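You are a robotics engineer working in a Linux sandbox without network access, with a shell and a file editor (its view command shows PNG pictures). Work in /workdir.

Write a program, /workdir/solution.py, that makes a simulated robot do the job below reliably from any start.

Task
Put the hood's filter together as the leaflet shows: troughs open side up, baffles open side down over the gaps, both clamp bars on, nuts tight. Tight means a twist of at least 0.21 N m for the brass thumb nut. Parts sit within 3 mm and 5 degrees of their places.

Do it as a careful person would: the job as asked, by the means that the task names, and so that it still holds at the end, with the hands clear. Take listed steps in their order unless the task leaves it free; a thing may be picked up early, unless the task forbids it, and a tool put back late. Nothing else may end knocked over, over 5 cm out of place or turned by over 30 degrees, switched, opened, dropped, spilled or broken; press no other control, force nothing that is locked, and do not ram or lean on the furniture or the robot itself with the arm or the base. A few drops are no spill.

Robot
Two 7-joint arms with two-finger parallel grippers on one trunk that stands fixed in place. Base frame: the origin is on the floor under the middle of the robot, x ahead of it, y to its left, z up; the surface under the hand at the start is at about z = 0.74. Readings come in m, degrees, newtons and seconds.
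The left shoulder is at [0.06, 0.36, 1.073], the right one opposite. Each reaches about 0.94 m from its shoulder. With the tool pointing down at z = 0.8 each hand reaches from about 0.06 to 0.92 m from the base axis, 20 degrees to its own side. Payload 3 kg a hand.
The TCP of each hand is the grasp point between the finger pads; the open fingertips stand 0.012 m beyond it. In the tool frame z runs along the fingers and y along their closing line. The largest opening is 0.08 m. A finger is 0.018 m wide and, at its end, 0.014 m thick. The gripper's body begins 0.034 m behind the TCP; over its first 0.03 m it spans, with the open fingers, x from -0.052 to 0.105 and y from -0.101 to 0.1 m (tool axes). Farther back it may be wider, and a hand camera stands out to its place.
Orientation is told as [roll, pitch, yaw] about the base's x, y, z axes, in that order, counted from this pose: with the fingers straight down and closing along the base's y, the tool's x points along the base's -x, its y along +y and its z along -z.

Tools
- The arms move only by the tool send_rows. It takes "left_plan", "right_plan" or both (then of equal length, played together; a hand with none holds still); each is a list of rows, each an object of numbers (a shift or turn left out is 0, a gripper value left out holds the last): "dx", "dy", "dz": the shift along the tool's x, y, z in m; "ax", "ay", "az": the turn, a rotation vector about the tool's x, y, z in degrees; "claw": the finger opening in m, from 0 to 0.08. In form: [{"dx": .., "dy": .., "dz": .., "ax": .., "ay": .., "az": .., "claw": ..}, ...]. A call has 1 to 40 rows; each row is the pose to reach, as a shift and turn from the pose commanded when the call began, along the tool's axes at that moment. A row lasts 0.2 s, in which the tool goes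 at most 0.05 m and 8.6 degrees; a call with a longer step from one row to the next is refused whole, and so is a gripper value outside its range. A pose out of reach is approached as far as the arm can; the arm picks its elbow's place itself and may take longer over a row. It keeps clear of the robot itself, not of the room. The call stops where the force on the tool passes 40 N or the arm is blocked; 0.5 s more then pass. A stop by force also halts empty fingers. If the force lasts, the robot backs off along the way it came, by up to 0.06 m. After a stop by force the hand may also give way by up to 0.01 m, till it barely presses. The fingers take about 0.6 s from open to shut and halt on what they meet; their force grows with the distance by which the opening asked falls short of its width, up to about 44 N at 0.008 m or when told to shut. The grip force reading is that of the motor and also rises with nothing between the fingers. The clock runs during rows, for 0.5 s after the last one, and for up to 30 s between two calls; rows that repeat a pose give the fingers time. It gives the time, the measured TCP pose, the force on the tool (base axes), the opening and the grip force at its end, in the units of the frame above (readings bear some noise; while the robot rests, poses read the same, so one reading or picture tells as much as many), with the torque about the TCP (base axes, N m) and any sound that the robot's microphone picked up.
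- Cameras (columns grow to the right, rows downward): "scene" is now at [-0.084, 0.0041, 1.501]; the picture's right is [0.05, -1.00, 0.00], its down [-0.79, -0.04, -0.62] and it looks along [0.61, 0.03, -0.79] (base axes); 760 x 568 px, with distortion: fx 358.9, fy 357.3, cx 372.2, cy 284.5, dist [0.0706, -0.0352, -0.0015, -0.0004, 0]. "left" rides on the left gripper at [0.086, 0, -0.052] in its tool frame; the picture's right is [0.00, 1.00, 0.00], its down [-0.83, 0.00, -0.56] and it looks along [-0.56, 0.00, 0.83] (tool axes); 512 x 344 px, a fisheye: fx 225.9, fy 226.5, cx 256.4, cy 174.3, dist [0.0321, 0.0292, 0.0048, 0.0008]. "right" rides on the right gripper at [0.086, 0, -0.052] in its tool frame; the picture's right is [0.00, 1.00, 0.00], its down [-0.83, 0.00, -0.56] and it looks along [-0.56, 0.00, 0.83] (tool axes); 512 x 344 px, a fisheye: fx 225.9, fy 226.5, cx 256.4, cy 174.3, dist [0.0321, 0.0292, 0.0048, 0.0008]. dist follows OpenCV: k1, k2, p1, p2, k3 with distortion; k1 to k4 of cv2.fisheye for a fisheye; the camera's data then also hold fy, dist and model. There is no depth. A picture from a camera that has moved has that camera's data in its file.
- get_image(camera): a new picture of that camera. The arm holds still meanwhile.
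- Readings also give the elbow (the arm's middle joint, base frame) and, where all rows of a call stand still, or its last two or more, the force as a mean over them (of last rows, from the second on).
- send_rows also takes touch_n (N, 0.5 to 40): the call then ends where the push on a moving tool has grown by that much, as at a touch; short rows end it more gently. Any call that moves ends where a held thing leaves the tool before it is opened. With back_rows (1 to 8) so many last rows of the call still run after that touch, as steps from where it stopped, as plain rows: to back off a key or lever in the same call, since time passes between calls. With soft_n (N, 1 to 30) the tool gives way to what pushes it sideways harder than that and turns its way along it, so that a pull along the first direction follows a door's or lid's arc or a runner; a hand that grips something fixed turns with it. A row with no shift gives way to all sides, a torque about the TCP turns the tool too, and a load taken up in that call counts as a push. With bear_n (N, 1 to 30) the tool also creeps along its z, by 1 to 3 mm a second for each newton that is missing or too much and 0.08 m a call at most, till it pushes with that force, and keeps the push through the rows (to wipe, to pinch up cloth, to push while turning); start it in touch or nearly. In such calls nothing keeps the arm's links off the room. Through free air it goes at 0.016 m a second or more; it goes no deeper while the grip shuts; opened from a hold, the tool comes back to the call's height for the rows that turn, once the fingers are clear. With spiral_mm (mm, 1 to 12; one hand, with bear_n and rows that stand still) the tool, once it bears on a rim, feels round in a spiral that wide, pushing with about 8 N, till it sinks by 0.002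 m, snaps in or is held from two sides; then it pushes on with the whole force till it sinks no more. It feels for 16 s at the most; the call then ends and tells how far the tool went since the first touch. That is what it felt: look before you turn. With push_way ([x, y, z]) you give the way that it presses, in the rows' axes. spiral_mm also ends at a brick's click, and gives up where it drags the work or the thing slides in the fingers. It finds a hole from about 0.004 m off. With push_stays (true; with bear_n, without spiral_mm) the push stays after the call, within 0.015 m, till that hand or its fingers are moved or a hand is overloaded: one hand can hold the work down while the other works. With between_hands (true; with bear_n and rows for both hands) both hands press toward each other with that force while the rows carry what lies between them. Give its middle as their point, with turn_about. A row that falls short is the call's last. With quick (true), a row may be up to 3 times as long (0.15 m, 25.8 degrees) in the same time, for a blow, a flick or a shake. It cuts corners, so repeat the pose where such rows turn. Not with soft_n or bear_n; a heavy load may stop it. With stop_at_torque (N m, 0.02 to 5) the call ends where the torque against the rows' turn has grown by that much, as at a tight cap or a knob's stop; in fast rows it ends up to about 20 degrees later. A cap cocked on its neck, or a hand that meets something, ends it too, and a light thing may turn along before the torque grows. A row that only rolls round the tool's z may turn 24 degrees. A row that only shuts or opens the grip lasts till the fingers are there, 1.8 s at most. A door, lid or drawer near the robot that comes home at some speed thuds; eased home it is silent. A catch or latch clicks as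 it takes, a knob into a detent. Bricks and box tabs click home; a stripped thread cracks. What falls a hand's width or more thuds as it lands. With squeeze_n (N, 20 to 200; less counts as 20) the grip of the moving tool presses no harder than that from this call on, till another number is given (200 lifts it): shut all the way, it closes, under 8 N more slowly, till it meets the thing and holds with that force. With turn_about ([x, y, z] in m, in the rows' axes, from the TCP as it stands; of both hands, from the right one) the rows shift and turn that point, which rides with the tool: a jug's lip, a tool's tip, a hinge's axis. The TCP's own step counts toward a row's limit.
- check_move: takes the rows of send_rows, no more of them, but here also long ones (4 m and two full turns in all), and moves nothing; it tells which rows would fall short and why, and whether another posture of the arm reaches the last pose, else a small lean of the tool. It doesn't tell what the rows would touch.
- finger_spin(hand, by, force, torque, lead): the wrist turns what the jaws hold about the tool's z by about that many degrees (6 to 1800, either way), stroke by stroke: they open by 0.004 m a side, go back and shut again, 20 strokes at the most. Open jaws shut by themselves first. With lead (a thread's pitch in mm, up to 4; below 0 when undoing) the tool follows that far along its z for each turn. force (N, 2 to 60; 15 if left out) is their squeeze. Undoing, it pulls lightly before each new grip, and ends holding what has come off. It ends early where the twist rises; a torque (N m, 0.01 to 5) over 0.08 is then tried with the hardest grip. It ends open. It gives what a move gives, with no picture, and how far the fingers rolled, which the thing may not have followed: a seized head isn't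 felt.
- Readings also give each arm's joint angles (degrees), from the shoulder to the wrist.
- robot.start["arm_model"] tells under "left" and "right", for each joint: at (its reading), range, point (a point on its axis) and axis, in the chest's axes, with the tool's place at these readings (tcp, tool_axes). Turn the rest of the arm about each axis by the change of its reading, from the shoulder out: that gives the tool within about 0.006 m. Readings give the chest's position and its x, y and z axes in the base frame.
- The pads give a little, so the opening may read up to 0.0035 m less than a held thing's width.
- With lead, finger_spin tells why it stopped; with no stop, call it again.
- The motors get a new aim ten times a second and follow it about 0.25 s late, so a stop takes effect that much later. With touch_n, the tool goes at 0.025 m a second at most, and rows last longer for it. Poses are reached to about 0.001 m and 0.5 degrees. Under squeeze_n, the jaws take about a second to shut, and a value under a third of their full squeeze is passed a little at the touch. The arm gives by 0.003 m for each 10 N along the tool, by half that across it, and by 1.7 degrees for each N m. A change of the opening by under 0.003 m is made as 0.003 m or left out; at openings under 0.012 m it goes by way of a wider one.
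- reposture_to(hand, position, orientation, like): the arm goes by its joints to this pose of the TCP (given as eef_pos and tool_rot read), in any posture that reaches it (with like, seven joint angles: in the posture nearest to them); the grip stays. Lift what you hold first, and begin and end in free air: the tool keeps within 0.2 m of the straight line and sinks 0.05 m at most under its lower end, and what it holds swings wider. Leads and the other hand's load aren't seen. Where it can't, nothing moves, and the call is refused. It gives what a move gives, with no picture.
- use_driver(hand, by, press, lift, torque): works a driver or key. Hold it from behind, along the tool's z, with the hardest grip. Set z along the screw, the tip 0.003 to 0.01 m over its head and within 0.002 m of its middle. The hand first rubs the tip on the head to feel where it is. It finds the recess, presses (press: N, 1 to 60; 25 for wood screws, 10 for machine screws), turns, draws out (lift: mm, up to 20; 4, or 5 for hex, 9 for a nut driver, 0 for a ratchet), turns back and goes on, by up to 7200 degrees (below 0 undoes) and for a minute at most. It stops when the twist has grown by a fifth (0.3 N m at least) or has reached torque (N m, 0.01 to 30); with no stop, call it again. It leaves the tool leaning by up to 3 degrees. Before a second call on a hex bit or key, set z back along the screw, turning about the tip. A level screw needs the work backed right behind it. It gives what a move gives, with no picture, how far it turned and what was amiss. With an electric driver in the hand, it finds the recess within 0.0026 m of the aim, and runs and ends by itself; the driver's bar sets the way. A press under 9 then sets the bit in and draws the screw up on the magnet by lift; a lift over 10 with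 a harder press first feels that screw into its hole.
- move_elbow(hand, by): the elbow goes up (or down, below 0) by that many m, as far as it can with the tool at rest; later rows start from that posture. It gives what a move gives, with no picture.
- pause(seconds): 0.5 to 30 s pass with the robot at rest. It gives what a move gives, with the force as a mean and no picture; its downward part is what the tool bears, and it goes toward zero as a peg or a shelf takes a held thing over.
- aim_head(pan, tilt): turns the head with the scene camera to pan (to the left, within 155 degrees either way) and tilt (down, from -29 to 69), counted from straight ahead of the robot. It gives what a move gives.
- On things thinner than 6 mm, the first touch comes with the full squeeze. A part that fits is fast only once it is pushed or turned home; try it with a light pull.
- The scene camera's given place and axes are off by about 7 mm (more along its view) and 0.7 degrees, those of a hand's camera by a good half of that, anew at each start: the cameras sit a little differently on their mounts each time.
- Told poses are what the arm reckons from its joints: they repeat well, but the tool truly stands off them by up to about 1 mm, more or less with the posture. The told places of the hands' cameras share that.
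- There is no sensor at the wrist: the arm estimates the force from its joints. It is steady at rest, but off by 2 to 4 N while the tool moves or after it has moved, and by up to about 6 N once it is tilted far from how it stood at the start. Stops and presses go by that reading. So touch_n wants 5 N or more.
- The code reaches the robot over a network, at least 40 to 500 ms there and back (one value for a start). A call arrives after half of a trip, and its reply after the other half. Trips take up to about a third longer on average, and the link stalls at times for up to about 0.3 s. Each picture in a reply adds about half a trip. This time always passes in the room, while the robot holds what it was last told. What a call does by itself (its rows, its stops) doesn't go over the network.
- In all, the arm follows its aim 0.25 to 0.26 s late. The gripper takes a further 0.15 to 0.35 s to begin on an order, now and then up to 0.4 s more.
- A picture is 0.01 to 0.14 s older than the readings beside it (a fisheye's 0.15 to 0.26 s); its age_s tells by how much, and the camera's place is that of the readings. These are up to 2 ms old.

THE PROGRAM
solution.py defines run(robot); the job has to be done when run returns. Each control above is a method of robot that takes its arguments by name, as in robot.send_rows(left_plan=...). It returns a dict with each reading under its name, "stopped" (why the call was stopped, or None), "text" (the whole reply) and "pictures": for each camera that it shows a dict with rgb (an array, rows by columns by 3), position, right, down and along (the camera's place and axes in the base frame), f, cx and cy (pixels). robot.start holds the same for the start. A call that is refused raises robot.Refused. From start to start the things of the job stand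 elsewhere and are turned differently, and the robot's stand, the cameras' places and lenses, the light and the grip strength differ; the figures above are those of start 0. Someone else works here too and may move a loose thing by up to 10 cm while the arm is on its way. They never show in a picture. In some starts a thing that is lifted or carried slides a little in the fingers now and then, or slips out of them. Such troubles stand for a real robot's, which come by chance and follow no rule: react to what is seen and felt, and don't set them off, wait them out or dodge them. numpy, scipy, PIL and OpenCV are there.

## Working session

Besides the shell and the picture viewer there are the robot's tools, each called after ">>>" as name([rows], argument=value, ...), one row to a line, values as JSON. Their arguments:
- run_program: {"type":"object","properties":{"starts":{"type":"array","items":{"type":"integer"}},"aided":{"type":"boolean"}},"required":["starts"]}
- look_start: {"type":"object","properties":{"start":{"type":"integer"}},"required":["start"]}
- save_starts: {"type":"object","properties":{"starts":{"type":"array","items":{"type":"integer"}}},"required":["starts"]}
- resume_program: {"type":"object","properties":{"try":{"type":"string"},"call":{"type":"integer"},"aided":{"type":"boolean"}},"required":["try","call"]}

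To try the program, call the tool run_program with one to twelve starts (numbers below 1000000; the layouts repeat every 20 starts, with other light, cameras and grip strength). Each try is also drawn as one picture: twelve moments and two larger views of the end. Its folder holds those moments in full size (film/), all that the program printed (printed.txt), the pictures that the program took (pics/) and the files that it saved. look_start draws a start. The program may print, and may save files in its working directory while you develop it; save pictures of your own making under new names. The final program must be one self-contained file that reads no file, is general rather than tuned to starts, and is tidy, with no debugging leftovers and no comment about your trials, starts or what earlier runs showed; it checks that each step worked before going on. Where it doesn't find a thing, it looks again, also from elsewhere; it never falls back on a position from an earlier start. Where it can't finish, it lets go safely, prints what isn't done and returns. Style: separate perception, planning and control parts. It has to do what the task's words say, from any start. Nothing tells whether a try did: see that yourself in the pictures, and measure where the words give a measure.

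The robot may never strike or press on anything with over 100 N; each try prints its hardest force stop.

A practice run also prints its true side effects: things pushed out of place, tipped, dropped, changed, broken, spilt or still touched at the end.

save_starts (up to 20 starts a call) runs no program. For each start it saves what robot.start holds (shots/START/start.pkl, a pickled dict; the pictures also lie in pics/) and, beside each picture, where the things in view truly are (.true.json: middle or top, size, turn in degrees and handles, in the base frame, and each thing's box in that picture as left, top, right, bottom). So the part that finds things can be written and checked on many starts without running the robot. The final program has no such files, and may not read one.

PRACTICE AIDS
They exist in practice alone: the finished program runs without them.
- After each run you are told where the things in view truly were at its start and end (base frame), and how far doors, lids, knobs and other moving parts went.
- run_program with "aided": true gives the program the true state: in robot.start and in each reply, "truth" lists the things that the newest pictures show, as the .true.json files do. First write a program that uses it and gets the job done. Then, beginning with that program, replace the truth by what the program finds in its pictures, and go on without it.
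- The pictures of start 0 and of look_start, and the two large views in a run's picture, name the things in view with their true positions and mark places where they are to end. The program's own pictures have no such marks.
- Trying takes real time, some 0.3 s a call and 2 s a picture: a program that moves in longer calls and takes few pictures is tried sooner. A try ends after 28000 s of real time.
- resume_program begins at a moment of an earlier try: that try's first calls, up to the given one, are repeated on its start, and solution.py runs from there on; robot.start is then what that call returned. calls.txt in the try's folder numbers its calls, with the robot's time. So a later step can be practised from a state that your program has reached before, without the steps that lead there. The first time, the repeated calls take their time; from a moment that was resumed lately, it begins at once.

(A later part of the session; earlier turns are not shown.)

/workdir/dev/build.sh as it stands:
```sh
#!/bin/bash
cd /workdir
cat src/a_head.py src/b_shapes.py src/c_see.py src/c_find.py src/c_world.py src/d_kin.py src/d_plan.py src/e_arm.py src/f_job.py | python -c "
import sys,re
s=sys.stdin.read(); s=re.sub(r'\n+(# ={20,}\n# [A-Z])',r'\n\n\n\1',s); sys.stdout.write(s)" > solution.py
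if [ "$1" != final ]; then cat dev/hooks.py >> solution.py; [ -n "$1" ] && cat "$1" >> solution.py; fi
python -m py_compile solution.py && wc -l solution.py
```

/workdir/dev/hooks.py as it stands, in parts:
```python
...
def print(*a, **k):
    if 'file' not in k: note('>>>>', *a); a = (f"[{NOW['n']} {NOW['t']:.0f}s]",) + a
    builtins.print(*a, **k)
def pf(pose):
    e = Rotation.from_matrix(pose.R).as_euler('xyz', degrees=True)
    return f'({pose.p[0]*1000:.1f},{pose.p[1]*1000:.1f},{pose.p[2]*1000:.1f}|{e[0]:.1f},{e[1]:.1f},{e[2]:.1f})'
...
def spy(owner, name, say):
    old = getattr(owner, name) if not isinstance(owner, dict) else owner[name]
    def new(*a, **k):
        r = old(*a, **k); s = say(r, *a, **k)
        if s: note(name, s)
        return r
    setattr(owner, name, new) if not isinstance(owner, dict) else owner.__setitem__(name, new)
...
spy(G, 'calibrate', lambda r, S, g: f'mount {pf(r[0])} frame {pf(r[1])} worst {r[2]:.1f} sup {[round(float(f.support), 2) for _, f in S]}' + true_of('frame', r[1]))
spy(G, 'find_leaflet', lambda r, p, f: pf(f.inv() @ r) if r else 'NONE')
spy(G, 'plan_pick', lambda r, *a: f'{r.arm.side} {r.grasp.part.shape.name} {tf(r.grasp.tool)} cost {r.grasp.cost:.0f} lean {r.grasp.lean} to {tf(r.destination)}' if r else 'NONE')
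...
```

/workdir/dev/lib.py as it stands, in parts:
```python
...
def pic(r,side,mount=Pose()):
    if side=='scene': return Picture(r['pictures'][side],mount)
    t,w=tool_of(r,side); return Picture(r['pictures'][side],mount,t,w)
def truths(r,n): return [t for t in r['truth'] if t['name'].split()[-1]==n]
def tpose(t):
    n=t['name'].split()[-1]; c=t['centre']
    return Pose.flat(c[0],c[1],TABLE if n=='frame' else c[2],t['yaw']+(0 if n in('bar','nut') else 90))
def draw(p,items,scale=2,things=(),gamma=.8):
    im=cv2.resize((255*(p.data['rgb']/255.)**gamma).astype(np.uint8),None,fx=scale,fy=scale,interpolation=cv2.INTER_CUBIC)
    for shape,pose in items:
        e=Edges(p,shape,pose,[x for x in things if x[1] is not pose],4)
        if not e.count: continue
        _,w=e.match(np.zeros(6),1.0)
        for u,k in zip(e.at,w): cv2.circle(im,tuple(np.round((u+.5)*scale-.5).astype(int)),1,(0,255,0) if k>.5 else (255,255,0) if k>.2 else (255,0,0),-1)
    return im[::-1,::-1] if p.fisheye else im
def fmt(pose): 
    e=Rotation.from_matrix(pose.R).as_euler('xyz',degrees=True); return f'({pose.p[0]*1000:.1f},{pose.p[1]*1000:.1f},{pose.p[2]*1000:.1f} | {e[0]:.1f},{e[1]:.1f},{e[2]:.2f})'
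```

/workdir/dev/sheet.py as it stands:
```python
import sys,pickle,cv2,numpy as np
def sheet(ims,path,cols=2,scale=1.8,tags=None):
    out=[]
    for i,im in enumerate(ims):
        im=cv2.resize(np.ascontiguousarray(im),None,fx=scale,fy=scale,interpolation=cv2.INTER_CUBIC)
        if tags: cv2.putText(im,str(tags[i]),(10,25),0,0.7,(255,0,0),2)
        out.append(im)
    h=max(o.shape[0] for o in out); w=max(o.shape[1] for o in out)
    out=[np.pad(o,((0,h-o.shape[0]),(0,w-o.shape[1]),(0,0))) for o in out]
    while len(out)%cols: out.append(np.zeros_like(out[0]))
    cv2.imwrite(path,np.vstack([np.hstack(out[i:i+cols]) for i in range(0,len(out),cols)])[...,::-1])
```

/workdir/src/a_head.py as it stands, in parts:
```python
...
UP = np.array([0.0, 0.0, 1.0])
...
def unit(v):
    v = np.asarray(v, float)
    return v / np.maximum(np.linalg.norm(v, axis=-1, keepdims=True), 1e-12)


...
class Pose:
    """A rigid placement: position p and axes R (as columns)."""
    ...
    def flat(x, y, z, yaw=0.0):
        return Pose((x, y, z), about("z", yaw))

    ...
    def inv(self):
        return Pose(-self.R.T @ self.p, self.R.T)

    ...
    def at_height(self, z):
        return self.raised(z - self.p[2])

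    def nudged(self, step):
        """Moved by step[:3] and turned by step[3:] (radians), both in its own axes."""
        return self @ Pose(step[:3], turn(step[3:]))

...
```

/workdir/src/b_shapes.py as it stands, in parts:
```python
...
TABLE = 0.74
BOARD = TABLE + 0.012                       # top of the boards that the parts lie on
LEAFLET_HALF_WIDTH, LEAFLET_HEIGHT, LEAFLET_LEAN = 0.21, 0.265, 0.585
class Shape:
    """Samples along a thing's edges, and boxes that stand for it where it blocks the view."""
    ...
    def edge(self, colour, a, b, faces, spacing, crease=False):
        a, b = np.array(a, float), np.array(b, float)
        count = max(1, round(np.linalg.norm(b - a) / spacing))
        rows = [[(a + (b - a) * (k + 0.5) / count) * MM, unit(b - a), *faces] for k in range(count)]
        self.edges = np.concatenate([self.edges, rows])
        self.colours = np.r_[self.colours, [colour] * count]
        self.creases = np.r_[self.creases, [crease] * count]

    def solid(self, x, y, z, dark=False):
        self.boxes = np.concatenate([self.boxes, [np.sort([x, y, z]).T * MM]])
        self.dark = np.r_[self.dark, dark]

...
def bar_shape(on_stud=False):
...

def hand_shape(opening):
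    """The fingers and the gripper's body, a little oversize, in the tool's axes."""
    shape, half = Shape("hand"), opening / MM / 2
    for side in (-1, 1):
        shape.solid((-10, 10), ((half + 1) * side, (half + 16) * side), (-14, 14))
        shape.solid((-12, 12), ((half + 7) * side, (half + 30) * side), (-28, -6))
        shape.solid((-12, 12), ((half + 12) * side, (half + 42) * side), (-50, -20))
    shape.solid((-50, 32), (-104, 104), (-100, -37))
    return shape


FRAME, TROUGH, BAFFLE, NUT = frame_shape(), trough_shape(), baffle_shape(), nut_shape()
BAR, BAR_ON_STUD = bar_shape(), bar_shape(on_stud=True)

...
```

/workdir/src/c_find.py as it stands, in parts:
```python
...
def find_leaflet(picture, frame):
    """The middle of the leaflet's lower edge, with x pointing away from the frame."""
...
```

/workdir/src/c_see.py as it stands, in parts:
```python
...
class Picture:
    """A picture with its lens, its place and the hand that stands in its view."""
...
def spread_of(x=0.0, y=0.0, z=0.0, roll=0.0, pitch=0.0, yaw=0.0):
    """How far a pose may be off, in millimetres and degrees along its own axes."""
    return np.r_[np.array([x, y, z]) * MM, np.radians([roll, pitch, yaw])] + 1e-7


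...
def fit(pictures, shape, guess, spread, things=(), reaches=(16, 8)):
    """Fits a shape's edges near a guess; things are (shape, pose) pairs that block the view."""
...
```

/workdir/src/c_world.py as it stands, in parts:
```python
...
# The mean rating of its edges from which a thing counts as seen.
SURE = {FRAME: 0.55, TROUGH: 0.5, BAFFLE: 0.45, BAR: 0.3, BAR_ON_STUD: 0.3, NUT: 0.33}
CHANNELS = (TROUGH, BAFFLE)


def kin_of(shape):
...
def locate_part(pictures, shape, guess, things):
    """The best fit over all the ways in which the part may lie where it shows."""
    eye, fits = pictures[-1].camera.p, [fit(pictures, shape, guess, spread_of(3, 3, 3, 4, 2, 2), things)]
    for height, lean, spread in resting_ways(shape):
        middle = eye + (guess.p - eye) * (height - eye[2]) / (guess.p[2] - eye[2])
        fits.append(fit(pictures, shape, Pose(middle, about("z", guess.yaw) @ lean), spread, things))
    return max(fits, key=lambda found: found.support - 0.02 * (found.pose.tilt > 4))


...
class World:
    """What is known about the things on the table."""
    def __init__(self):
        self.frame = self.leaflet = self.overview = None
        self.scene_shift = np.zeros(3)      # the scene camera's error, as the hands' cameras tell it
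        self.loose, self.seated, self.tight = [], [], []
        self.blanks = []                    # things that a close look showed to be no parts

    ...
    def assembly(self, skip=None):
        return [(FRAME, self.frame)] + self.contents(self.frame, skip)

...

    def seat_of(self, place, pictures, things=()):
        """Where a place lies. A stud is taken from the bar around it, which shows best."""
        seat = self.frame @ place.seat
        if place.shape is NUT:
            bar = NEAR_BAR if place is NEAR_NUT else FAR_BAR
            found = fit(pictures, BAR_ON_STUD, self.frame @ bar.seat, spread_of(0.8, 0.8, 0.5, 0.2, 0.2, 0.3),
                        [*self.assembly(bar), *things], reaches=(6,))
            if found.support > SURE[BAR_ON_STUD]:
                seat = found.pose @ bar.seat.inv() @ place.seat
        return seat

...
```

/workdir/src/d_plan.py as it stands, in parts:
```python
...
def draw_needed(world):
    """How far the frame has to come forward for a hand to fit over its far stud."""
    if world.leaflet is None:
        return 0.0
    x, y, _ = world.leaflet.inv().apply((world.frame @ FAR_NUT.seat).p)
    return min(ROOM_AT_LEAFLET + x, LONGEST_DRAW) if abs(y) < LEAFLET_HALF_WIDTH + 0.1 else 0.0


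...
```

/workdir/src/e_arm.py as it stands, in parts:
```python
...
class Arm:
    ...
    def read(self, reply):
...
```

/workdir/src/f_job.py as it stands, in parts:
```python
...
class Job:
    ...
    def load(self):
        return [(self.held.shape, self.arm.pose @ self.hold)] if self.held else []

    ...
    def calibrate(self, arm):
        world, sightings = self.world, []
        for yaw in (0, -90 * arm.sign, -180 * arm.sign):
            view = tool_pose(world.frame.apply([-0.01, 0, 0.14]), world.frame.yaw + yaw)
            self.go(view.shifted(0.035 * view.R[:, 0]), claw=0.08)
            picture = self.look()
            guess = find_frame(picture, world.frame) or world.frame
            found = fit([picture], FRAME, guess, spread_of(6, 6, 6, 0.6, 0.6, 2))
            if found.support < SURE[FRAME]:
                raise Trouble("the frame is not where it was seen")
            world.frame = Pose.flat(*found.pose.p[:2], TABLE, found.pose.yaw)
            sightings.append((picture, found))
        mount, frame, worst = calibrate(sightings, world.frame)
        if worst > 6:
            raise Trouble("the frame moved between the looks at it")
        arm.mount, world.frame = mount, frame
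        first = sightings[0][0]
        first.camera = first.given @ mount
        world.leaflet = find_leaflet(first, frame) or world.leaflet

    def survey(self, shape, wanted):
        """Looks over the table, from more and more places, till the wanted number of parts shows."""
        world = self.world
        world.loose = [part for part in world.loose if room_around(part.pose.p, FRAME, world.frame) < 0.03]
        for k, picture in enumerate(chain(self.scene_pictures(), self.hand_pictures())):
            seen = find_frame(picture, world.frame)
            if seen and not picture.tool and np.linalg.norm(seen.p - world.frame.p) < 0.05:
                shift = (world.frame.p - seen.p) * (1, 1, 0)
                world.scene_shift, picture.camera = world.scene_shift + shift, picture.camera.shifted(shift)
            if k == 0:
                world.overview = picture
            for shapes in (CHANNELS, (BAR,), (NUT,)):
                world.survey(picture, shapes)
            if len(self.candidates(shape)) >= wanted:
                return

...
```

>>> run_program(starts=[0,1], aided=true)

```text
start 0: the program crashed; ended at 93 s after 55 calls; force stops 0; side effects: bf trough2 is still touched; picture: runs/010_start0/film.png
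truly, at the start (base frame, m): filter frame middle [0.543, 0.028, 0.761], turned -85.0 degrees; short steel trough middle [0.576, 0.304, 0.759], turned -6.0 degrees; short steel trough middle [0.495, 0.332, 0.759], turned 2.0 degrees; short steel trough middle [0.418, 0.324, 0.759], turned 4.0 degrees; long steel baffle middle [0.652, -0.33, 0.757], turned -52.0 degrees; long steel baffle middle [0.499, -0.27, 0.76], turned 1.0 degrees; long steel baffle middle [0.422, -0.267, 0.76], turned 0.0 degrees; long steel baffle middle [0.35, -0.29, 0.76], turned -178.0 degrees; blue clamp bar middle [0.317, 0.032, 0.764], turned -85.0 degrees; blue clamp bar middle [0.372, 0.037, 0.764], turned -85.0 degrees; brass thumb nut middle [0.334, 0.448, 0.759], turned -118.0 degrees; brass thumb nut middle [0.342, 0.395, 0.759], turned -71.0 degrees; filter leaflet middle [0.793, 0.013, 0.873], turned -96.0 degrees; trough board middle [0.457, 0.335, 0.746], turned -88.0 degrees; baffle board middle [0.461, -0.266, 0.746], turned -89.0 degrees; clamp bar board middle [0.344, 0.035, 0.75], turned -85.0 degrees
truly, at the end (base frame, m): filter frame middle [0.543, 0.028, 0.761], turned -85.0 degrees; short steel trough middle [0.576, 0.304, 0.759], turned -6.0 degrees; short steel trough middle [0.52, 0.387, 0.759], turned 6.0 degrees; short steel trough middle [0.417, 0.324, 0.759], turned 4.0 degrees; long steel baffle middle [0.652, -0.33, 0.757], turned -52.0 degrees; long steel baffle middle [0.499, -0.27, 0.76], turned 1.0 degrees; long steel baffle middle [0.422, -0.267, 0.76], turned 0.0 degrees; long steel baffle middle [0.35, -0.29, 0.76], turned -178.0 degrees; blue clamp bar middle [0.317, 0.032, 0.764], turned -85.0 degrees; blue clamp bar middle [0.372, 0.037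, 0.764], turned -85.0 degrees; brass thumb nut middle [0.334, 0.448, 0.759], turned -118.0 degrees; brass thumb nut middle [0.342, 0.395, 0.759], turned -71.0 degrees; trough board middle [0.457, 0.335, 0.746], turned -88.0 degrees; teal t-shirt middle [0.595, -0.598, 0.762], its own corners (two of the hem, then the upper outer ends) [[0.618, -0.649, 0.743], [0.589, -0.594, 0.742], [0.657, -0.566, 0.741], [0.48, -0.642, 0.741]], the middle of its top edge [0.56, -0.553, 0.742], 22% lying open; clamp bar board middle [0.344, 0.035, 0.75], turned -85.0 degrees; baffle board middle [0.461, -0.266, 0.746], turned -89.0 degrees
[41 76s] Trying again: the fingers did not shut on the trough as planned.
Traceback (most recent call last):
  File "solution.py", line 1694, in run
    try: Job(Recorder(robot)).run()
         ~~~~~~~~~~~~~~~~~~~~~~~~^^
  File "solution.py", line 1625, in run
    if not self.insist(lambda: self.advance(place), lambda: self.finished(place)):
           ~~~~~~~~~~~^^^^^^^^^^^^^^^^^^^^^^^^^^^^^^^^^^^^^^^^^^^^^^^^^^^^^^^^^^^
  File "solution.py", line 1594, in insist
    step()
    ~~~~^^
  File "solution.py", line 1625, in <lambda>
    if not self.insist(lambda: self.advance(place), lambda: self.finished(place)):
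                               ~~~~~~~~~~~~^^^^^^^
  File "solution.py", line 1608, in advance
    self.fill(place)
    ~~~~~~~~~^^^^^^^
  File "solution.py", line 1498, in fill
    plan = self.pick(place)
  File "solution.py", line 1359, in pick
    self.take(plan.grasp)
    ~~~~~~~~~^^^^^^^^^^^^
  File "solution.py", line 1402, in take
    hold = arm.holds(part.shape) and locate_held([picture], part.shape, hold, self.world.assembly())
                                     ~~~~~~~~~~~^^^^^^^^^^^^^^^^^^^^^^^^^^^^^^^^^^^^^^^^^^^^^^^^^^^^
  File "solution.py", line 1674, in new
    r = old(*a, **k); s = say(r, *a, **k)
  File "solution.py", line 721, in locate_held
    found = fits[fits[1].support > fits[0].support + 0.06]
            ~~~~^^^^^^^^^^^^^^^^^^^^^^^^^^^^^^^^^^^^^^^^^^
TypeError: list indices must be integers or slices, not numpy.bool

start 1: the program crashed; ended at 67 s after 40 calls; force stops 0; side effects: bf trough1 is still touched; picture: runs/010_start1/film.png
truly, at the start (base frame, m): filter frame middle [0.643, 0.034, 0.761], turned -90.0 degrees; short steel trough middle [0.685, 0.33, 0.759], turned -2.0 degrees; short steel trough middle [0.607, 0.381, 0.759], turned 7.0 degrees; short steel trough middle [0.455, 0.432, 0.759], turned 114.0 degrees; long steel baffle middle [0.741, -0.367, 0.754], turned 4.0 degrees; long steel baffle middle [0.605, -0.35, 0.76], turned -176.0 degrees; long steel baffle middle [0.519, -0.313, 0.76], turned 5.0 degrees; long steel baffle middle [0.399, -0.342, 0.754], turned -167.0 degrees; blue clamp bar middle [0.414, 0.031, 0.764], turned -92.0 degrees; blue clamp bar middle [0.47, 0.03, 0.764], turned -92.0 degrees; brass thumb nut middle [0.514, 0.234, 0.759], turned -158.0 degrees; brass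 thumb nut middle [0.463, 0.336, 0.759], turned -60.0 degrees; baffle board middle [0.557, -0.309, 0.746], turned -84.0 degrees; trough board middle [0.57, 0.33, 0.746], turned -90.0 degrees; clamp bar board middle [0.442, 0.031, 0.75], turned -92.0 degrees; filter leaflet middle [0.897, 0.012, 0.873], turned -88.0 degrees
truly, at the end (base frame, m): filter frame middle [0.643, 0.034, 0.761], turned -90.0 degrees; short steel trough middle [0.685, 0.33, 0.759], turned -2.0 degrees; short steel trough middle [0.608, 0.381, 0.759], turned 7.0 degrees; short steel trough middle [0.455, 0.432, 0.759], turned 114.0 degrees; long steel baffle middle [0.741, -0.367, 0.754], turned 4.0 degrees; long steel baffle middle [0.605, -0.35, 0.76], turned -176.0 degrees; long steel baffle middle [0.519, -0.313, 0.76], turned 5.0 degrees; long steel baffle middle [0.399, -0.342, 0.754], turned -167.0 degrees; blue clamp bar middle [0.414, 0.031, 0.764], turned -92.0 degrees; blue clamp bar middle [0.47, 0.03, 0.764], turned -92.0 degrees; brass thumb nut middle [0.514, 0.234, 0.759], turned -158.0 degrees; brass thumb nut middle [0.463, 0.336, 0.759], turned -60.0 degrees; trough board middle [0.57, 0.33, 0.746], turned -90.0 degrees; teal t-shirt middle [0.695, -0.598, 0.762], its own corners (two of the hem, then the upper outer ends) [[0.718, -0.649, 0.743], [0.689, -0.594, 0.742], [0.757, -0.566, 0.741], [0.58, -0.642, 0.741]], the middle of its top edge [0.66, -0.553, 0.742], 22% lying open; baffle board middle [0.557, -0.309, 0.746], turned -84.0 degrees; clamp bar board middle [0.442, 0.031, 0.75], turned -92.0 degrees
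Traceback (most recent call last):
  File "solution.py", line 1694, in run
    try: Job(Recorder(robot)).run()
         ~~~~~~~~~~~~~~~~~~~~~~~~^^
  File "solution.py", line 1625, in run
    if not self.insist(lambda: self.advance(place), lambda: self.finished(place)):
           ~~~~~~~~~~~^^^^^^^^^^^^^^^^^^^^^^^^^^^^^^^^^^^^^^^^^^^^^^^^^^^^^^^^^^^
  File "solution.py", line 1594, in insist
    step()
    ~~~~^^
  File "solution.py", line 1625, in <lambda>
    if not self.insist(lambda: self.advance(place), lambda: self.finished(place)):
                               ~~~~~~~~~~~~^^^^^^^
  File "solution.py", line 1608, in advance
    self.fill(place)
    ~~~~~~~~~^^^^^^^
  File "solution.py", line 1498, in fill
    plan = self.pick(place)
  File "solution.py", line 1359, in pick
    self.take(plan.grasp)
    ~~~~~~~~~^^^^^^^^^^^^
  File "solution.py", line 1402, in take
    hold = arm.holds(part.shape) and locate_held([picture], part.shape, hold, self.world.assembly())
                                     ~~~~~~~~~~~^^^^^^^^^^^^^^^^^^^^^^^^^^^^^^^^^^^^^^^^^^^^^^^^^^^^
  File "solution.py", line 1674, in new
    r = old(*a, **k); s = say(r, *a, **k)
  File "solution.py", line 721, in locate_held
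    found = fits[fits[1].support > fits[0].support + 0.06]
            ~~~~^^^^^^^^^^^^^^^^^^^^^^^^^^^^^^^^^^^^^^^^^^
TypeError: list indices must be integers or slices, not numpy.bool
```

```bash
cd /workdir; cut -c1-230 runs/010_start0/log.txt | head -120
```

```text
[4 6s] find_leaflet (155.6,-15.4,0.0|0.0,0.0,-12.0)
[13 24s] calibrate mount (2.4,-0.6,3.1|-0.1,0.1,-0.1) frame (541.8,26.4,740.0|0.0,0.0,5.4) worst 0.8 sup [0.77, 0.83, 0.81] err -1.2,-1.6,-0.0 yaw 0.4 ttilt 0 tz 0.761
[13 24s] find_leaflet (163.8,-64.4,0.0|0.0,0.0,-5.4)
[24 46s] calibrate mount (-3.7,2.5,2.1|0.3,-0.1,0.0) frame (542.8,28.2,740.0|0.0,0.0,5.4) worst 1.1 sup [0.73, 0.79, 0.78] err -0.2,0.2,-0.0 yaw 0.4 ttilt 0 tz 0.761
[24 46s] find_leaflet (153.7,-38.3,0.0|0.0,0.0,-11.4)
[28 54s] survey baf1.00(0.42,-0.27) baf0.99(0.35,-0.30) baf0.99(0.50,-0.28) tro0.98(0.49,0.32) tro0.98(0.42,0.31) tro0.96(0.57,0.29) baf0.86(0.65,-0.33) bar0.85(0.37,0.03) bar0.85(0.32,0.03) nut0.89(0.33,0.44) nut0.87(0.34,0.39) s
[28 54s] plan_pick left trough (492.5,322.5,767.5|0.0,0.0,-90.0) cost 0 lean None to (548.5,-31.5,758.5|0.0,0.0,5.4)
[31 62s] locate_part trough n1 (494.8,332.2,760.3|-1.8,0.6,-87.9) sup 0.93/132 err -0.2,0.2,1.3 yaw 0.1 ttilt 0 tz 0.759
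[31 62s] locate_part baffle n1 (497.9,348.4,772.9|1.7,-0.5,-87.7) sup 0.62/105 err -1.1,618.4,12.9 yaw 1.3 ttilt 0 tz 0.76
[31 62s] plan_pick left trough (495.0,332.2,767.8|-1.8,0.6,-87.9) cost 0 lean None to (548.5,-31.5,758.5|0.0,0.0,5.4)
[34 66s] locate_part trough n2 (494.7,332.2,760.0|-1.4,0.5,-87.9) sup 0.90/264 err -0.3,0.2,1.0 yaw 0.2 ttilt 0 tz 0.759
[34 66s] plan_pick left trough (494.9,332.2,767.5|-1.4,0.5,-87.9) cost 0 lean None to (548.5,-31.5,758.5|0.0,0.0,5.4)
[38 73s] grip 0.0 -> 0.0018 at (494.9,333.2,767.5|-1.0,0.4,-87.9)
[41 76s] grip 0.05 -> 0.0497 at (495.2,333.1,767.4|-1.3,0.4,-87.9)
[41 76s] >>>> Trying again: the fingers did not shut on the trough as planned.
[42 77s] plan_pick left trough (415.0,315.0,767.5|0.0,0.0,-87.0) cost 0 lean None to (548.5,-31.5,758.5|0.0,0.0,5.4)
[43 79s]    reposture_to 
[46 81s] locate_part trough n1 (418.0,324.1,760.8|-1.4,0.7,-86.0) sup 0.92/132 err 0.0,0.1,1.8 yaw 0.0 ttilt 0 tz 0.759
[46 81s] locate_part baffle n1 (420.1,344.5,773.4|2.7,-0.2,-85.9) sup 0.62/103 err -1.9,611.5,13.4 yaw 4.1 ttilt 0 tz 0.76
[46 81s] plan_pick left trough (418.2,324.0,768.3|-1.4,0.7,-86.0) cost 0 lean None to (548.5,-31.5,758.5|0.0,0.0,5.4)
[49 85s] locate_part trough n2 (417.9,324.3,760.5|-1.4,0.4,-85.8) sup 0.90/264 err -0.1,0.3,1.5 yaw 0.2 ttilt 0 tz 0.759
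[49 85s] plan_pick left trough (418.1,324.2,768.0|-1.4,0.4,-85.8) cost 0 lean None to (548.5,-31.5,758.5|0.0,0.0,5.4)
[53 92s] grip 0.0 -> 0.0414 at (417.4,324.5,767.2|-1.4,0.0,-86.0)
[55 93s] Traceback (most recent call last):
  File "solution.py", line 1694, in run
    try: Job(Recorder(robot)).run()
         ~~~~~~~~~~~~~~~~~~~~~~~~^^
  File "solution.py", line 1625, in run
    if not self.insist(lambda: self.advance(place), lambda: self.finished(place)):
           ~~~~~~~~~~~^^^^^^^^^^^^^^^^^^^^^^^^^^^^^^^^^^^^^^^^^^^^^^^^^^^^^^^^^^^
  File "solution.py", line 1594, in insist
    step()
    ~~~~^^
  File "solution.py", line 1625, in <lambda>
    if not self.insist(lambda: self.advance(place), lambda: self.finished(place)):
                               ~~~~~~~~~~~~^^^^^^^
  File "solution.py", line 1608, in advance
    self.fill(place)
    ~~~~~~~~~^^^^^^^
  File "solution.py", line 1498, in fill
    plan = self.pick(place)
  File "solution.py", line 1359, in pick
    self.take(plan.grasp)
    ~~~~~~~~~^^^^^^^^^^^^
  File "solution.py", line 1402, in take
    hold = arm.holds(part.shape) and locate_held([picture], part.shape, hold, self.world.assembly())
                                     ~~~~~~~~~~~^^^^^^^^^^^^^^^^^^^^^^^^^^^^^^^^^^^^^^^^^^^^^^^^^^^^
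  File "solution.py", line 1674, in new
    r = old(*a, **k); s = say(r, *a, **k)
  File "solution.py", line 721, in locate_held
    found = fits[fits[1].support > fits[0].support + 0.06]
            ~~~~^^^^^^^^^^^^^^^^^^^^^^^^^^^^^^^^^^^^^^^^^^
TypeError: list indices must be integers or slices, not numpy.bool
```

```bash
cd /workdir && wc -l src/*.py && python - <<'E'
p='src/c_world.py'; s=open(p).read()
s=s.replace("found = fits[fits[1].support > fits[0].support + 0.06]","found = fits[1] if fits[1].support > fits[0].support + 0.06 else fits[0]")
s=s.replace('''    return max(fits, key=lambda found: found.support - 0.02 * (found.pose.tilt > 4))
''','''    found = max(fits, key=lambda each: each.support - 0.02 * (each.pose.tilt > 4))
    for level in LEVELS:
        if found.pose.tilt < 3 and abs(found.pose.p[2] - level - shape.height / 2) < 0.0028:
            found.pose = Pose.flat(*found.pose.p[:2], level + shape.height / 2, found.pose.yaw)
    return found
''')
s=s.replace("CHANNELS = (TROUGH, BAFFLE)\n","CHANNELS = (TROUGH, BAFFLE)\nLEVELS = (BOARD, TABLE, BOARD + 0.008)      # what flat parts lie on: a board, the table, the bars' rests\n")
s=s.replace('''    def seat_of(self''','''    def track_leaflet(self, picture):
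        if self.leaflet:
            found = fit([picture], LEAFLET, self.leaflet, spread_of(8, yaw=1.5), self.assembly(), (24, 8))
            if found.support > SURE[LEAFLET]:
                self.leaflet = found.pose

    def seat_of(self''')
s=s.replace("NUT: 0.33}","NUT: 0.33, LEAFLET: 0.5}")
open(p,'w').write(s)
p='src/b_shapes.py'; s=open(p).read()
s=s.replace('''def hand_shape''','''def leaflet_shape():
    """Only its lower edge, which x points away from."""
    shape = Shape("leaflet")
    shape.edge("steel", (0, -200, 0), (0, 200, 0), (unit((-1, 0, LEAFLET_LEAN)), -UP), 4)
    shape.solid((5, 6), (-200, 200), (0, 1))
    return shape


def hand_shape''')
s=s.replace("BAR, BAR_ON_STUD = bar_shape(), bar_shape(on_stud=True)","BAR, BAR_ON_STUD, LEAFLET = bar_shape(), bar_shape(on_stud=True), leaflet_shape()")
open(p,'w').write(s)
E
cat >> dev/lib.py <<'E'
def records(path):
    f=open(path+'/rec.pkl','rb'); out=[('start',{},pickle.load(f))]
    while True:
        try: out.append(pickle.load(f))
        except Exception: return out
def rpic(R,n,mount=Pose()):
    name,k,r=R[n]; side=k['camera']
    if side=='scene': return Picture(r['pictures'][side])
    r['state']=R[n-1][2]; return pic(r,side,mount)
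def pose_of(txt):
    a,b=txt.strip('()').split('|'); return Pose(np.array(eval(a))/1000,Rotation.from_euler('xyz',eval(b),degrees=True).as_matrix())
import re
def mounts(path):
    m=re.findall(r'calibrate mount (\S+)',open(path+'/log.txt').read()); return {'right':pose_of(m[0]),'left':pose_of(m[-1])}
E
cat > dev/t15.py <<'E'
from lib import *
ims=[]
for s in (0,1):
    path=f'runs/010_start{s}'; R=records(path); M=mounts(path); T=R[0][2]['truth']
    q=tpose([t for t in T if 'leaflet' in t['name']][0])@Pose((-.0965,0,0)); q=q.at_height(TABLE); F=tpose(truths(R[0][2],'frame')[0])
    ns=[n for n,x in enumerate(R) if x[0]=='get_image']
    for n in (ns[1],ns[4]):
        p=rpic(R,n,M[R[n][1]['camera']]); W=World(); W.frame=F; W.leaflet=q.nudged(np.array([.012,0,0,0,0,.03])); f=fit([p],LEAFLET,W.leaflet,spread_of(8,yaw=1.5),W.assembly(),(24,8))
        print(fmt(q.inv()@f.pose),f.support,f.count); ims.append(draw(p,[(LEAFLET,f.pose)],1))
sheet(ims,'tmp/a.png',scale=1.2)
E
python dev/t15.py
```

```text
  100 src/a_head.py
  150 src/b_shapes.py
  145 src/c_find.py
  271 src/c_see.py
  131 src/c_world.py
  134 src/d_kin.py
  158 src/d_plan.py
   99 src/e_arm.py
  442 src/f_job.py
 1630 total
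(8.3,-0.1,-0.0 | 0.0,0.0,0.60) 0.841172051927891 65
(8.7,-0.1,-0.0 | 0.0,-0.0,0.75) 0.8612338573367603 74
(8.6,-0.1,-0.0 | -0.0,0.0,-0.32) 0.9478467232086245 68
(11.8,-0.0,-0.0 | 0.0,-0.0,0.28) 0.9599378398424121 66
```

View /workdir/tmp/a.png

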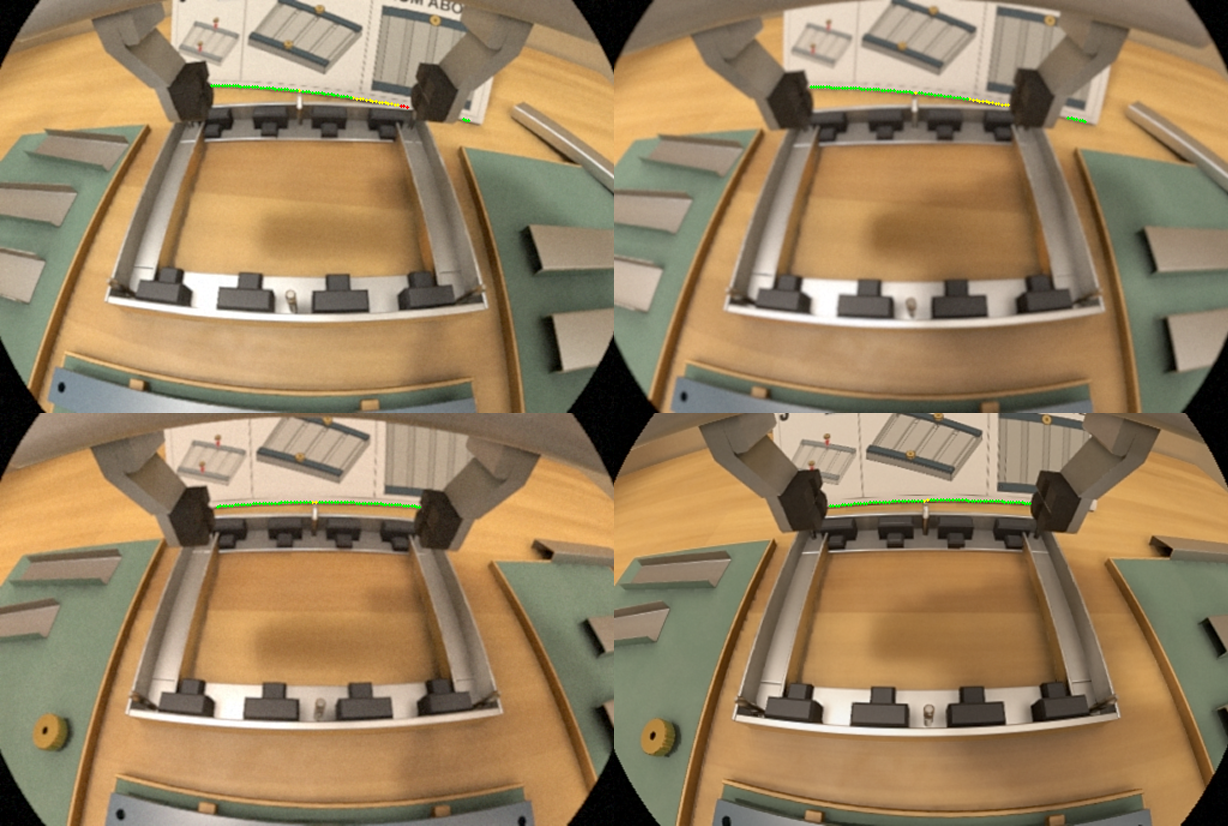

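```bash
cd /workdir && python - <<'E'
p='src/b_shapes.py'; s=open(p).read()
s=s.replace('(0, -200, 0), (0, 200, 0), (unit','(2, -200, 4), (2, 200, 4), (unit')
open(p,'w').write(s)
p='src/c_world.py'; s=open(p).read()
a=s.index('    def track_leaflet'); b=s.index('    def seat_of')
s=s[:a]+'''    def take_overview(self, picture):
        """Keeps a scene picture and finds the leaflet in it; a hand's picture refines its distance."""
        self.overview = picture
        self.leaflet = find_leaflet(picture, self.frame) or self.leaflet
        if self.leaflet and self.front_view:
            found = fit([self.front_view], LEAFLET, self.leaflet, spread_of(8, yaw=1.5), self.assembly()[:1], (24, 8))
            if found.support > SURE[LEAFLET]:
                self.leaflet = found.pose

'''+s[b:]
s=s.replace("self.frame = self.leaflet = self.overview = None","self.frame = self.leaflet = None\n        self.overview = self.front_view = None")
open(p,'w').write(s)
p='src/f_job.py'; s=open(p).read()
s=s.replace('''        first = sightings[0][0]
        first.camera = first.given @ mount
        world.leaflet = find_leaflet(first, frame) or world.leaflet
''','''        world.front_view = sightings[0][0]
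        world.front_view.camera = world.front_view.given @ mount
''')
s=s.replace("                world.overview = picture\n","                world.take_overview(picture)\n")
open(p,'w').write(s)
p='dev/hooks.py'; s=open(p).read()
s=s.replace("spy(G, 'find_leaflet'","spy(World, 'take_overview', lambda r, w, p: w.leaflet and pf(w.frame.inv() @ w.leaflet) + f' draw {draw_needed(w)*1000:.0f}')\nspy(G, 'find_leaflet'")
open(p,'w').write(s)
E
dev/build.sh
```

```text
1719 solution.py
```

>>> run_program(starts=[0,16], aided=true)

```text
start 0: the program ran to its end; ended at 418 s after 283 calls; force stops 0; side effects: none; picture: runs/011_start0/film.png
truly, at the start (base frame, m): filter frame middle [0.543, 0.028, 0.761], turned -85.0 degrees; short steel trough middle [0.576, 0.304, 0.759], turned -6.0 degrees; short steel trough middle [0.495, 0.332, 0.759], turned 2.0 degrees; short steel trough middle [0.418, 0.324, 0.759], turned 4.0 degrees; long steel baffle middle [0.652, -0.33, 0.757], turned -52.0 degrees; long steel baffle middle [0.499, -0.27, 0.76], turned 1.0 degrees; long steel baffle middle [0.422, -0.267, 0.76], turned 0.0 degrees; long steel baffle middle [0.35, -0.29, 0.76], turned -178.0 degrees; blue clamp bar middle [0.317, 0.032, 0.764], turned -85.0 degrees; blue clamp bar middle [0.372, 0.037, 0.764], turned -85.0 degrees; brass thumb nut middle [0.334, 0.448, 0.759], turned -118.0 degrees; brass thumb nut middle [0.342, 0.395, 0.759], turned -71.0 degrees; filter leaflet middle [0.793, 0.013, 0.873], turned -96.0 degrees; trough board middle [0.457, 0.335, 0.746], turned -88.0 degrees; baffle board middle [0.461, -0.266, 0.746], turned -89.0 degrees; clamp bar board middle [0.344, 0.035, 0.75], turned -85.0 degrees
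truly, at the end (base frame, m): filter frame middle [0.543, 0.028, 0.761], turned -85.0 degrees; short steel trough middle [0.576, 0.304, 0.759], turned -6.0 degrees; short steel trough middle [0.495, 0.332, 0.759], turned 2.0 degrees; short steel trough middle [0.418, 0.324, 0.759], turned 4.0 degrees; long steel baffle middle [0.652, -0.33, 0.757], turned -52.0 degrees; long steel baffle middle [0.499, -0.27, 0.76], turned 1.0 degrees; long steel baffle middle [0.422, -0.267, 0.76], turned 0.0 degrees; long steel baffle middle [0.35, -0.29, 0.76], turned -178.0 degrees; blue clamp bar middle [0.317, 0.032, 0.764], turned -85.0 degrees; blue clamp bar middle [0.372, 0.037, 0.764], turned -85.0 degrees; brass thumb nut middle [0.334, 0.448, 0.759], turned -118.0 degrees; brass thumb nut middle [0.342, 0.395, 0.759], turned -71.0 degrees; teal t-shirt middle [0.595, -0.598, 0.762], its own corners (two of the hem, then the upper outer ends) [[0.618, -0.649, 0.743], [0.589, -0.594, 0.742], [0.657, -0.566, 0.741], [0.48, -0.642, 0.741]], the middle of its top edge [0.56, -0.553, 0.742], 22% lying open; trough board middle [0.457, 0.335, 0.746], turned -88.0 degrees; baffle board middle [0.461, -0.266, 0.746], turned -89.0 degrees
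[44 80s] Trying again: the trough does not show in the fingers as it should.
[65 112s] Trying again: the trough does not show in the fingers as it should.
[86 141s] Trying again: the trough does not show in the fingers as it should.
[107 170s] Trying again: the trough does not show in the fingers as it should.
[128 200s] Trying again: the trough does not show in the fingers as it should.
[149 229s] Trying again: the trough does not show in the fingers as it should.
[171 260s] Trying again: the trough does not show in the fingers as it should.
[192 289s] Trying again: the trough does not show in the fingers as it should.
[214 319s] Trying again: the trough does not show in the fingers as it should.
[235 348s] Trying again: the trough does not show in the fingers as it should.
[256 377s] Trying again: the trough does not show in the fingers as it should.
[277 406s] Trying again: the trough does not show in the fingers as it should.
[283 418s] Not done: trough 1, trough 2, trough 3, baffle 1, baffle 2, baffle 3, baffle 4, near bar, far bar, far nut, near nut.

start 16: the program ran to its end; ended at 384 s after 284 calls; force stops 0; side effects: none; picture: runs/011_start16/film.png
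truly, at the start (base frame, m): filter frame middle [0.651, 0.034, 0.761], turned -86.0 degrees; short steel trough middle [0.685, 0.33, 0.759], turned -2.0 degrees; short steel trough middle [0.608, 0.325, 0.759], turned 0.0 degrees; short steel trough middle [0.483, 0.255, 0.759], turned 68.0 degrees; long steel baffle middle [0.767, -0.283, 0.757], turned -61.0 degrees; long steel baffle middle [0.608, -0.274, 0.76], turned 0.0 degrees; long steel baffle middle [0.531, -0.27, 0.76], turned -1.0 degrees; long steel baffle middle [0.454, -0.274, 0.76], turned -2.0 degrees; blue clamp bar middle [0.428, 0.024, 0.764], turned -93.0 degrees; blue clamp bar middle [0.484, 0.021, 0.764], turned -93.0 degrees; brass thumb nut middle [0.521, 0.345, 0.759], turned -163.0 degrees; brass thumb nut middle [0.448, 0.401, 0.759], turned 124.0 degrees; baffle board middle [0.57, -0.27, 0.746], turned -90.0 degrees; trough board middle [0.57, 0.33, 0.746], turned -90.0 degrees; clamp bar board middle [0.456, 0.023, 0.75], turned -93.0 degrees
truly, at the end (base frame, m): filter frame middle [0.651, 0.034, 0.761], turned -86.0 degrees; short steel trough middle [0.685, 0.33, 0.759], turned -2.0 degrees; short steel trough middle [0.608, 0.325, 0.759], turned 0.0 degrees; short steel trough middle [0.483, 0.255, 0.759], turned 68.0 degrees; long steel baffle middle [0.767, -0.283, 0.757], turned -61.0 degrees; long steel baffle middle [0.608, -0.274, 0.76], turned 0.0 degrees; long steel baffle middle [0.531, -0.27, 0.76], turned -1.0 degrees; long steel baffle middle [0.454, -0.274, 0.76], turned -2.0 degrees; blue clamp bar middle [0.428, 0.024, 0.764], turned -93.0 degrees; blue clamp bar middle [0.484, 0.021, 0.764], turned -93.0 degrees; brass thumb nut middle [0.521, 0.345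, 0.759], turned -163.0 degrees; brass thumb nut middle [0.448, 0.401, 0.759], turned 124.0 degrees; teal t-shirt middle [0.695, -0.598, 0.762], its own corners (two of the hem, then the upper outer ends) [[0.718, -0.649, 0.743], [0.689, -0.594, 0.742], [0.757, -0.566, 0.741], [0.58, -0.642, 0.741]], the middle of its top edge [0.66, -0.553, 0.742], 22% lying open; trough board middle [0.57, 0.33, 0.746], turned -90.0 degrees; baffle board middle [0.57, -0.27, 0.746], turned -90.0 degrees
[45 76s] Trying again: the trough does not show in the fingers as it should.
[66 102s] Trying again: the trough does not show in the fingers as it should.
[87 128s] Trying again: the trough does not show in the fingers as it should.
[108 156s] Trying again: the trough does not show in the fingers as it should.
[129 183s] Trying again: the trough does not show in the fingers as it should.
[151 210s] Trying again: the trough does not show in the fingers as it should.
[173 237s] Trying again: the trough does not show in the fingers as it should.
[194 264s] Trying again: the trough does not show in the fingers as it should.
[215 293s] Trying again: the trough does not show in the fingers as it should.
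[236 319s] Trying again: the trough does not show in the fingers as it should.
[257 345s] Trying again: the trough does not show in the fingers as it should.
[278 373s] Trying again: the trough does not show in the fingers as it should.
[284 384s] Not done: trough 1, trough 2, trough 3, baffle 1, baffle 2, baffle 3, baffle 4, near bar, far bar, far nut, near nut.
```

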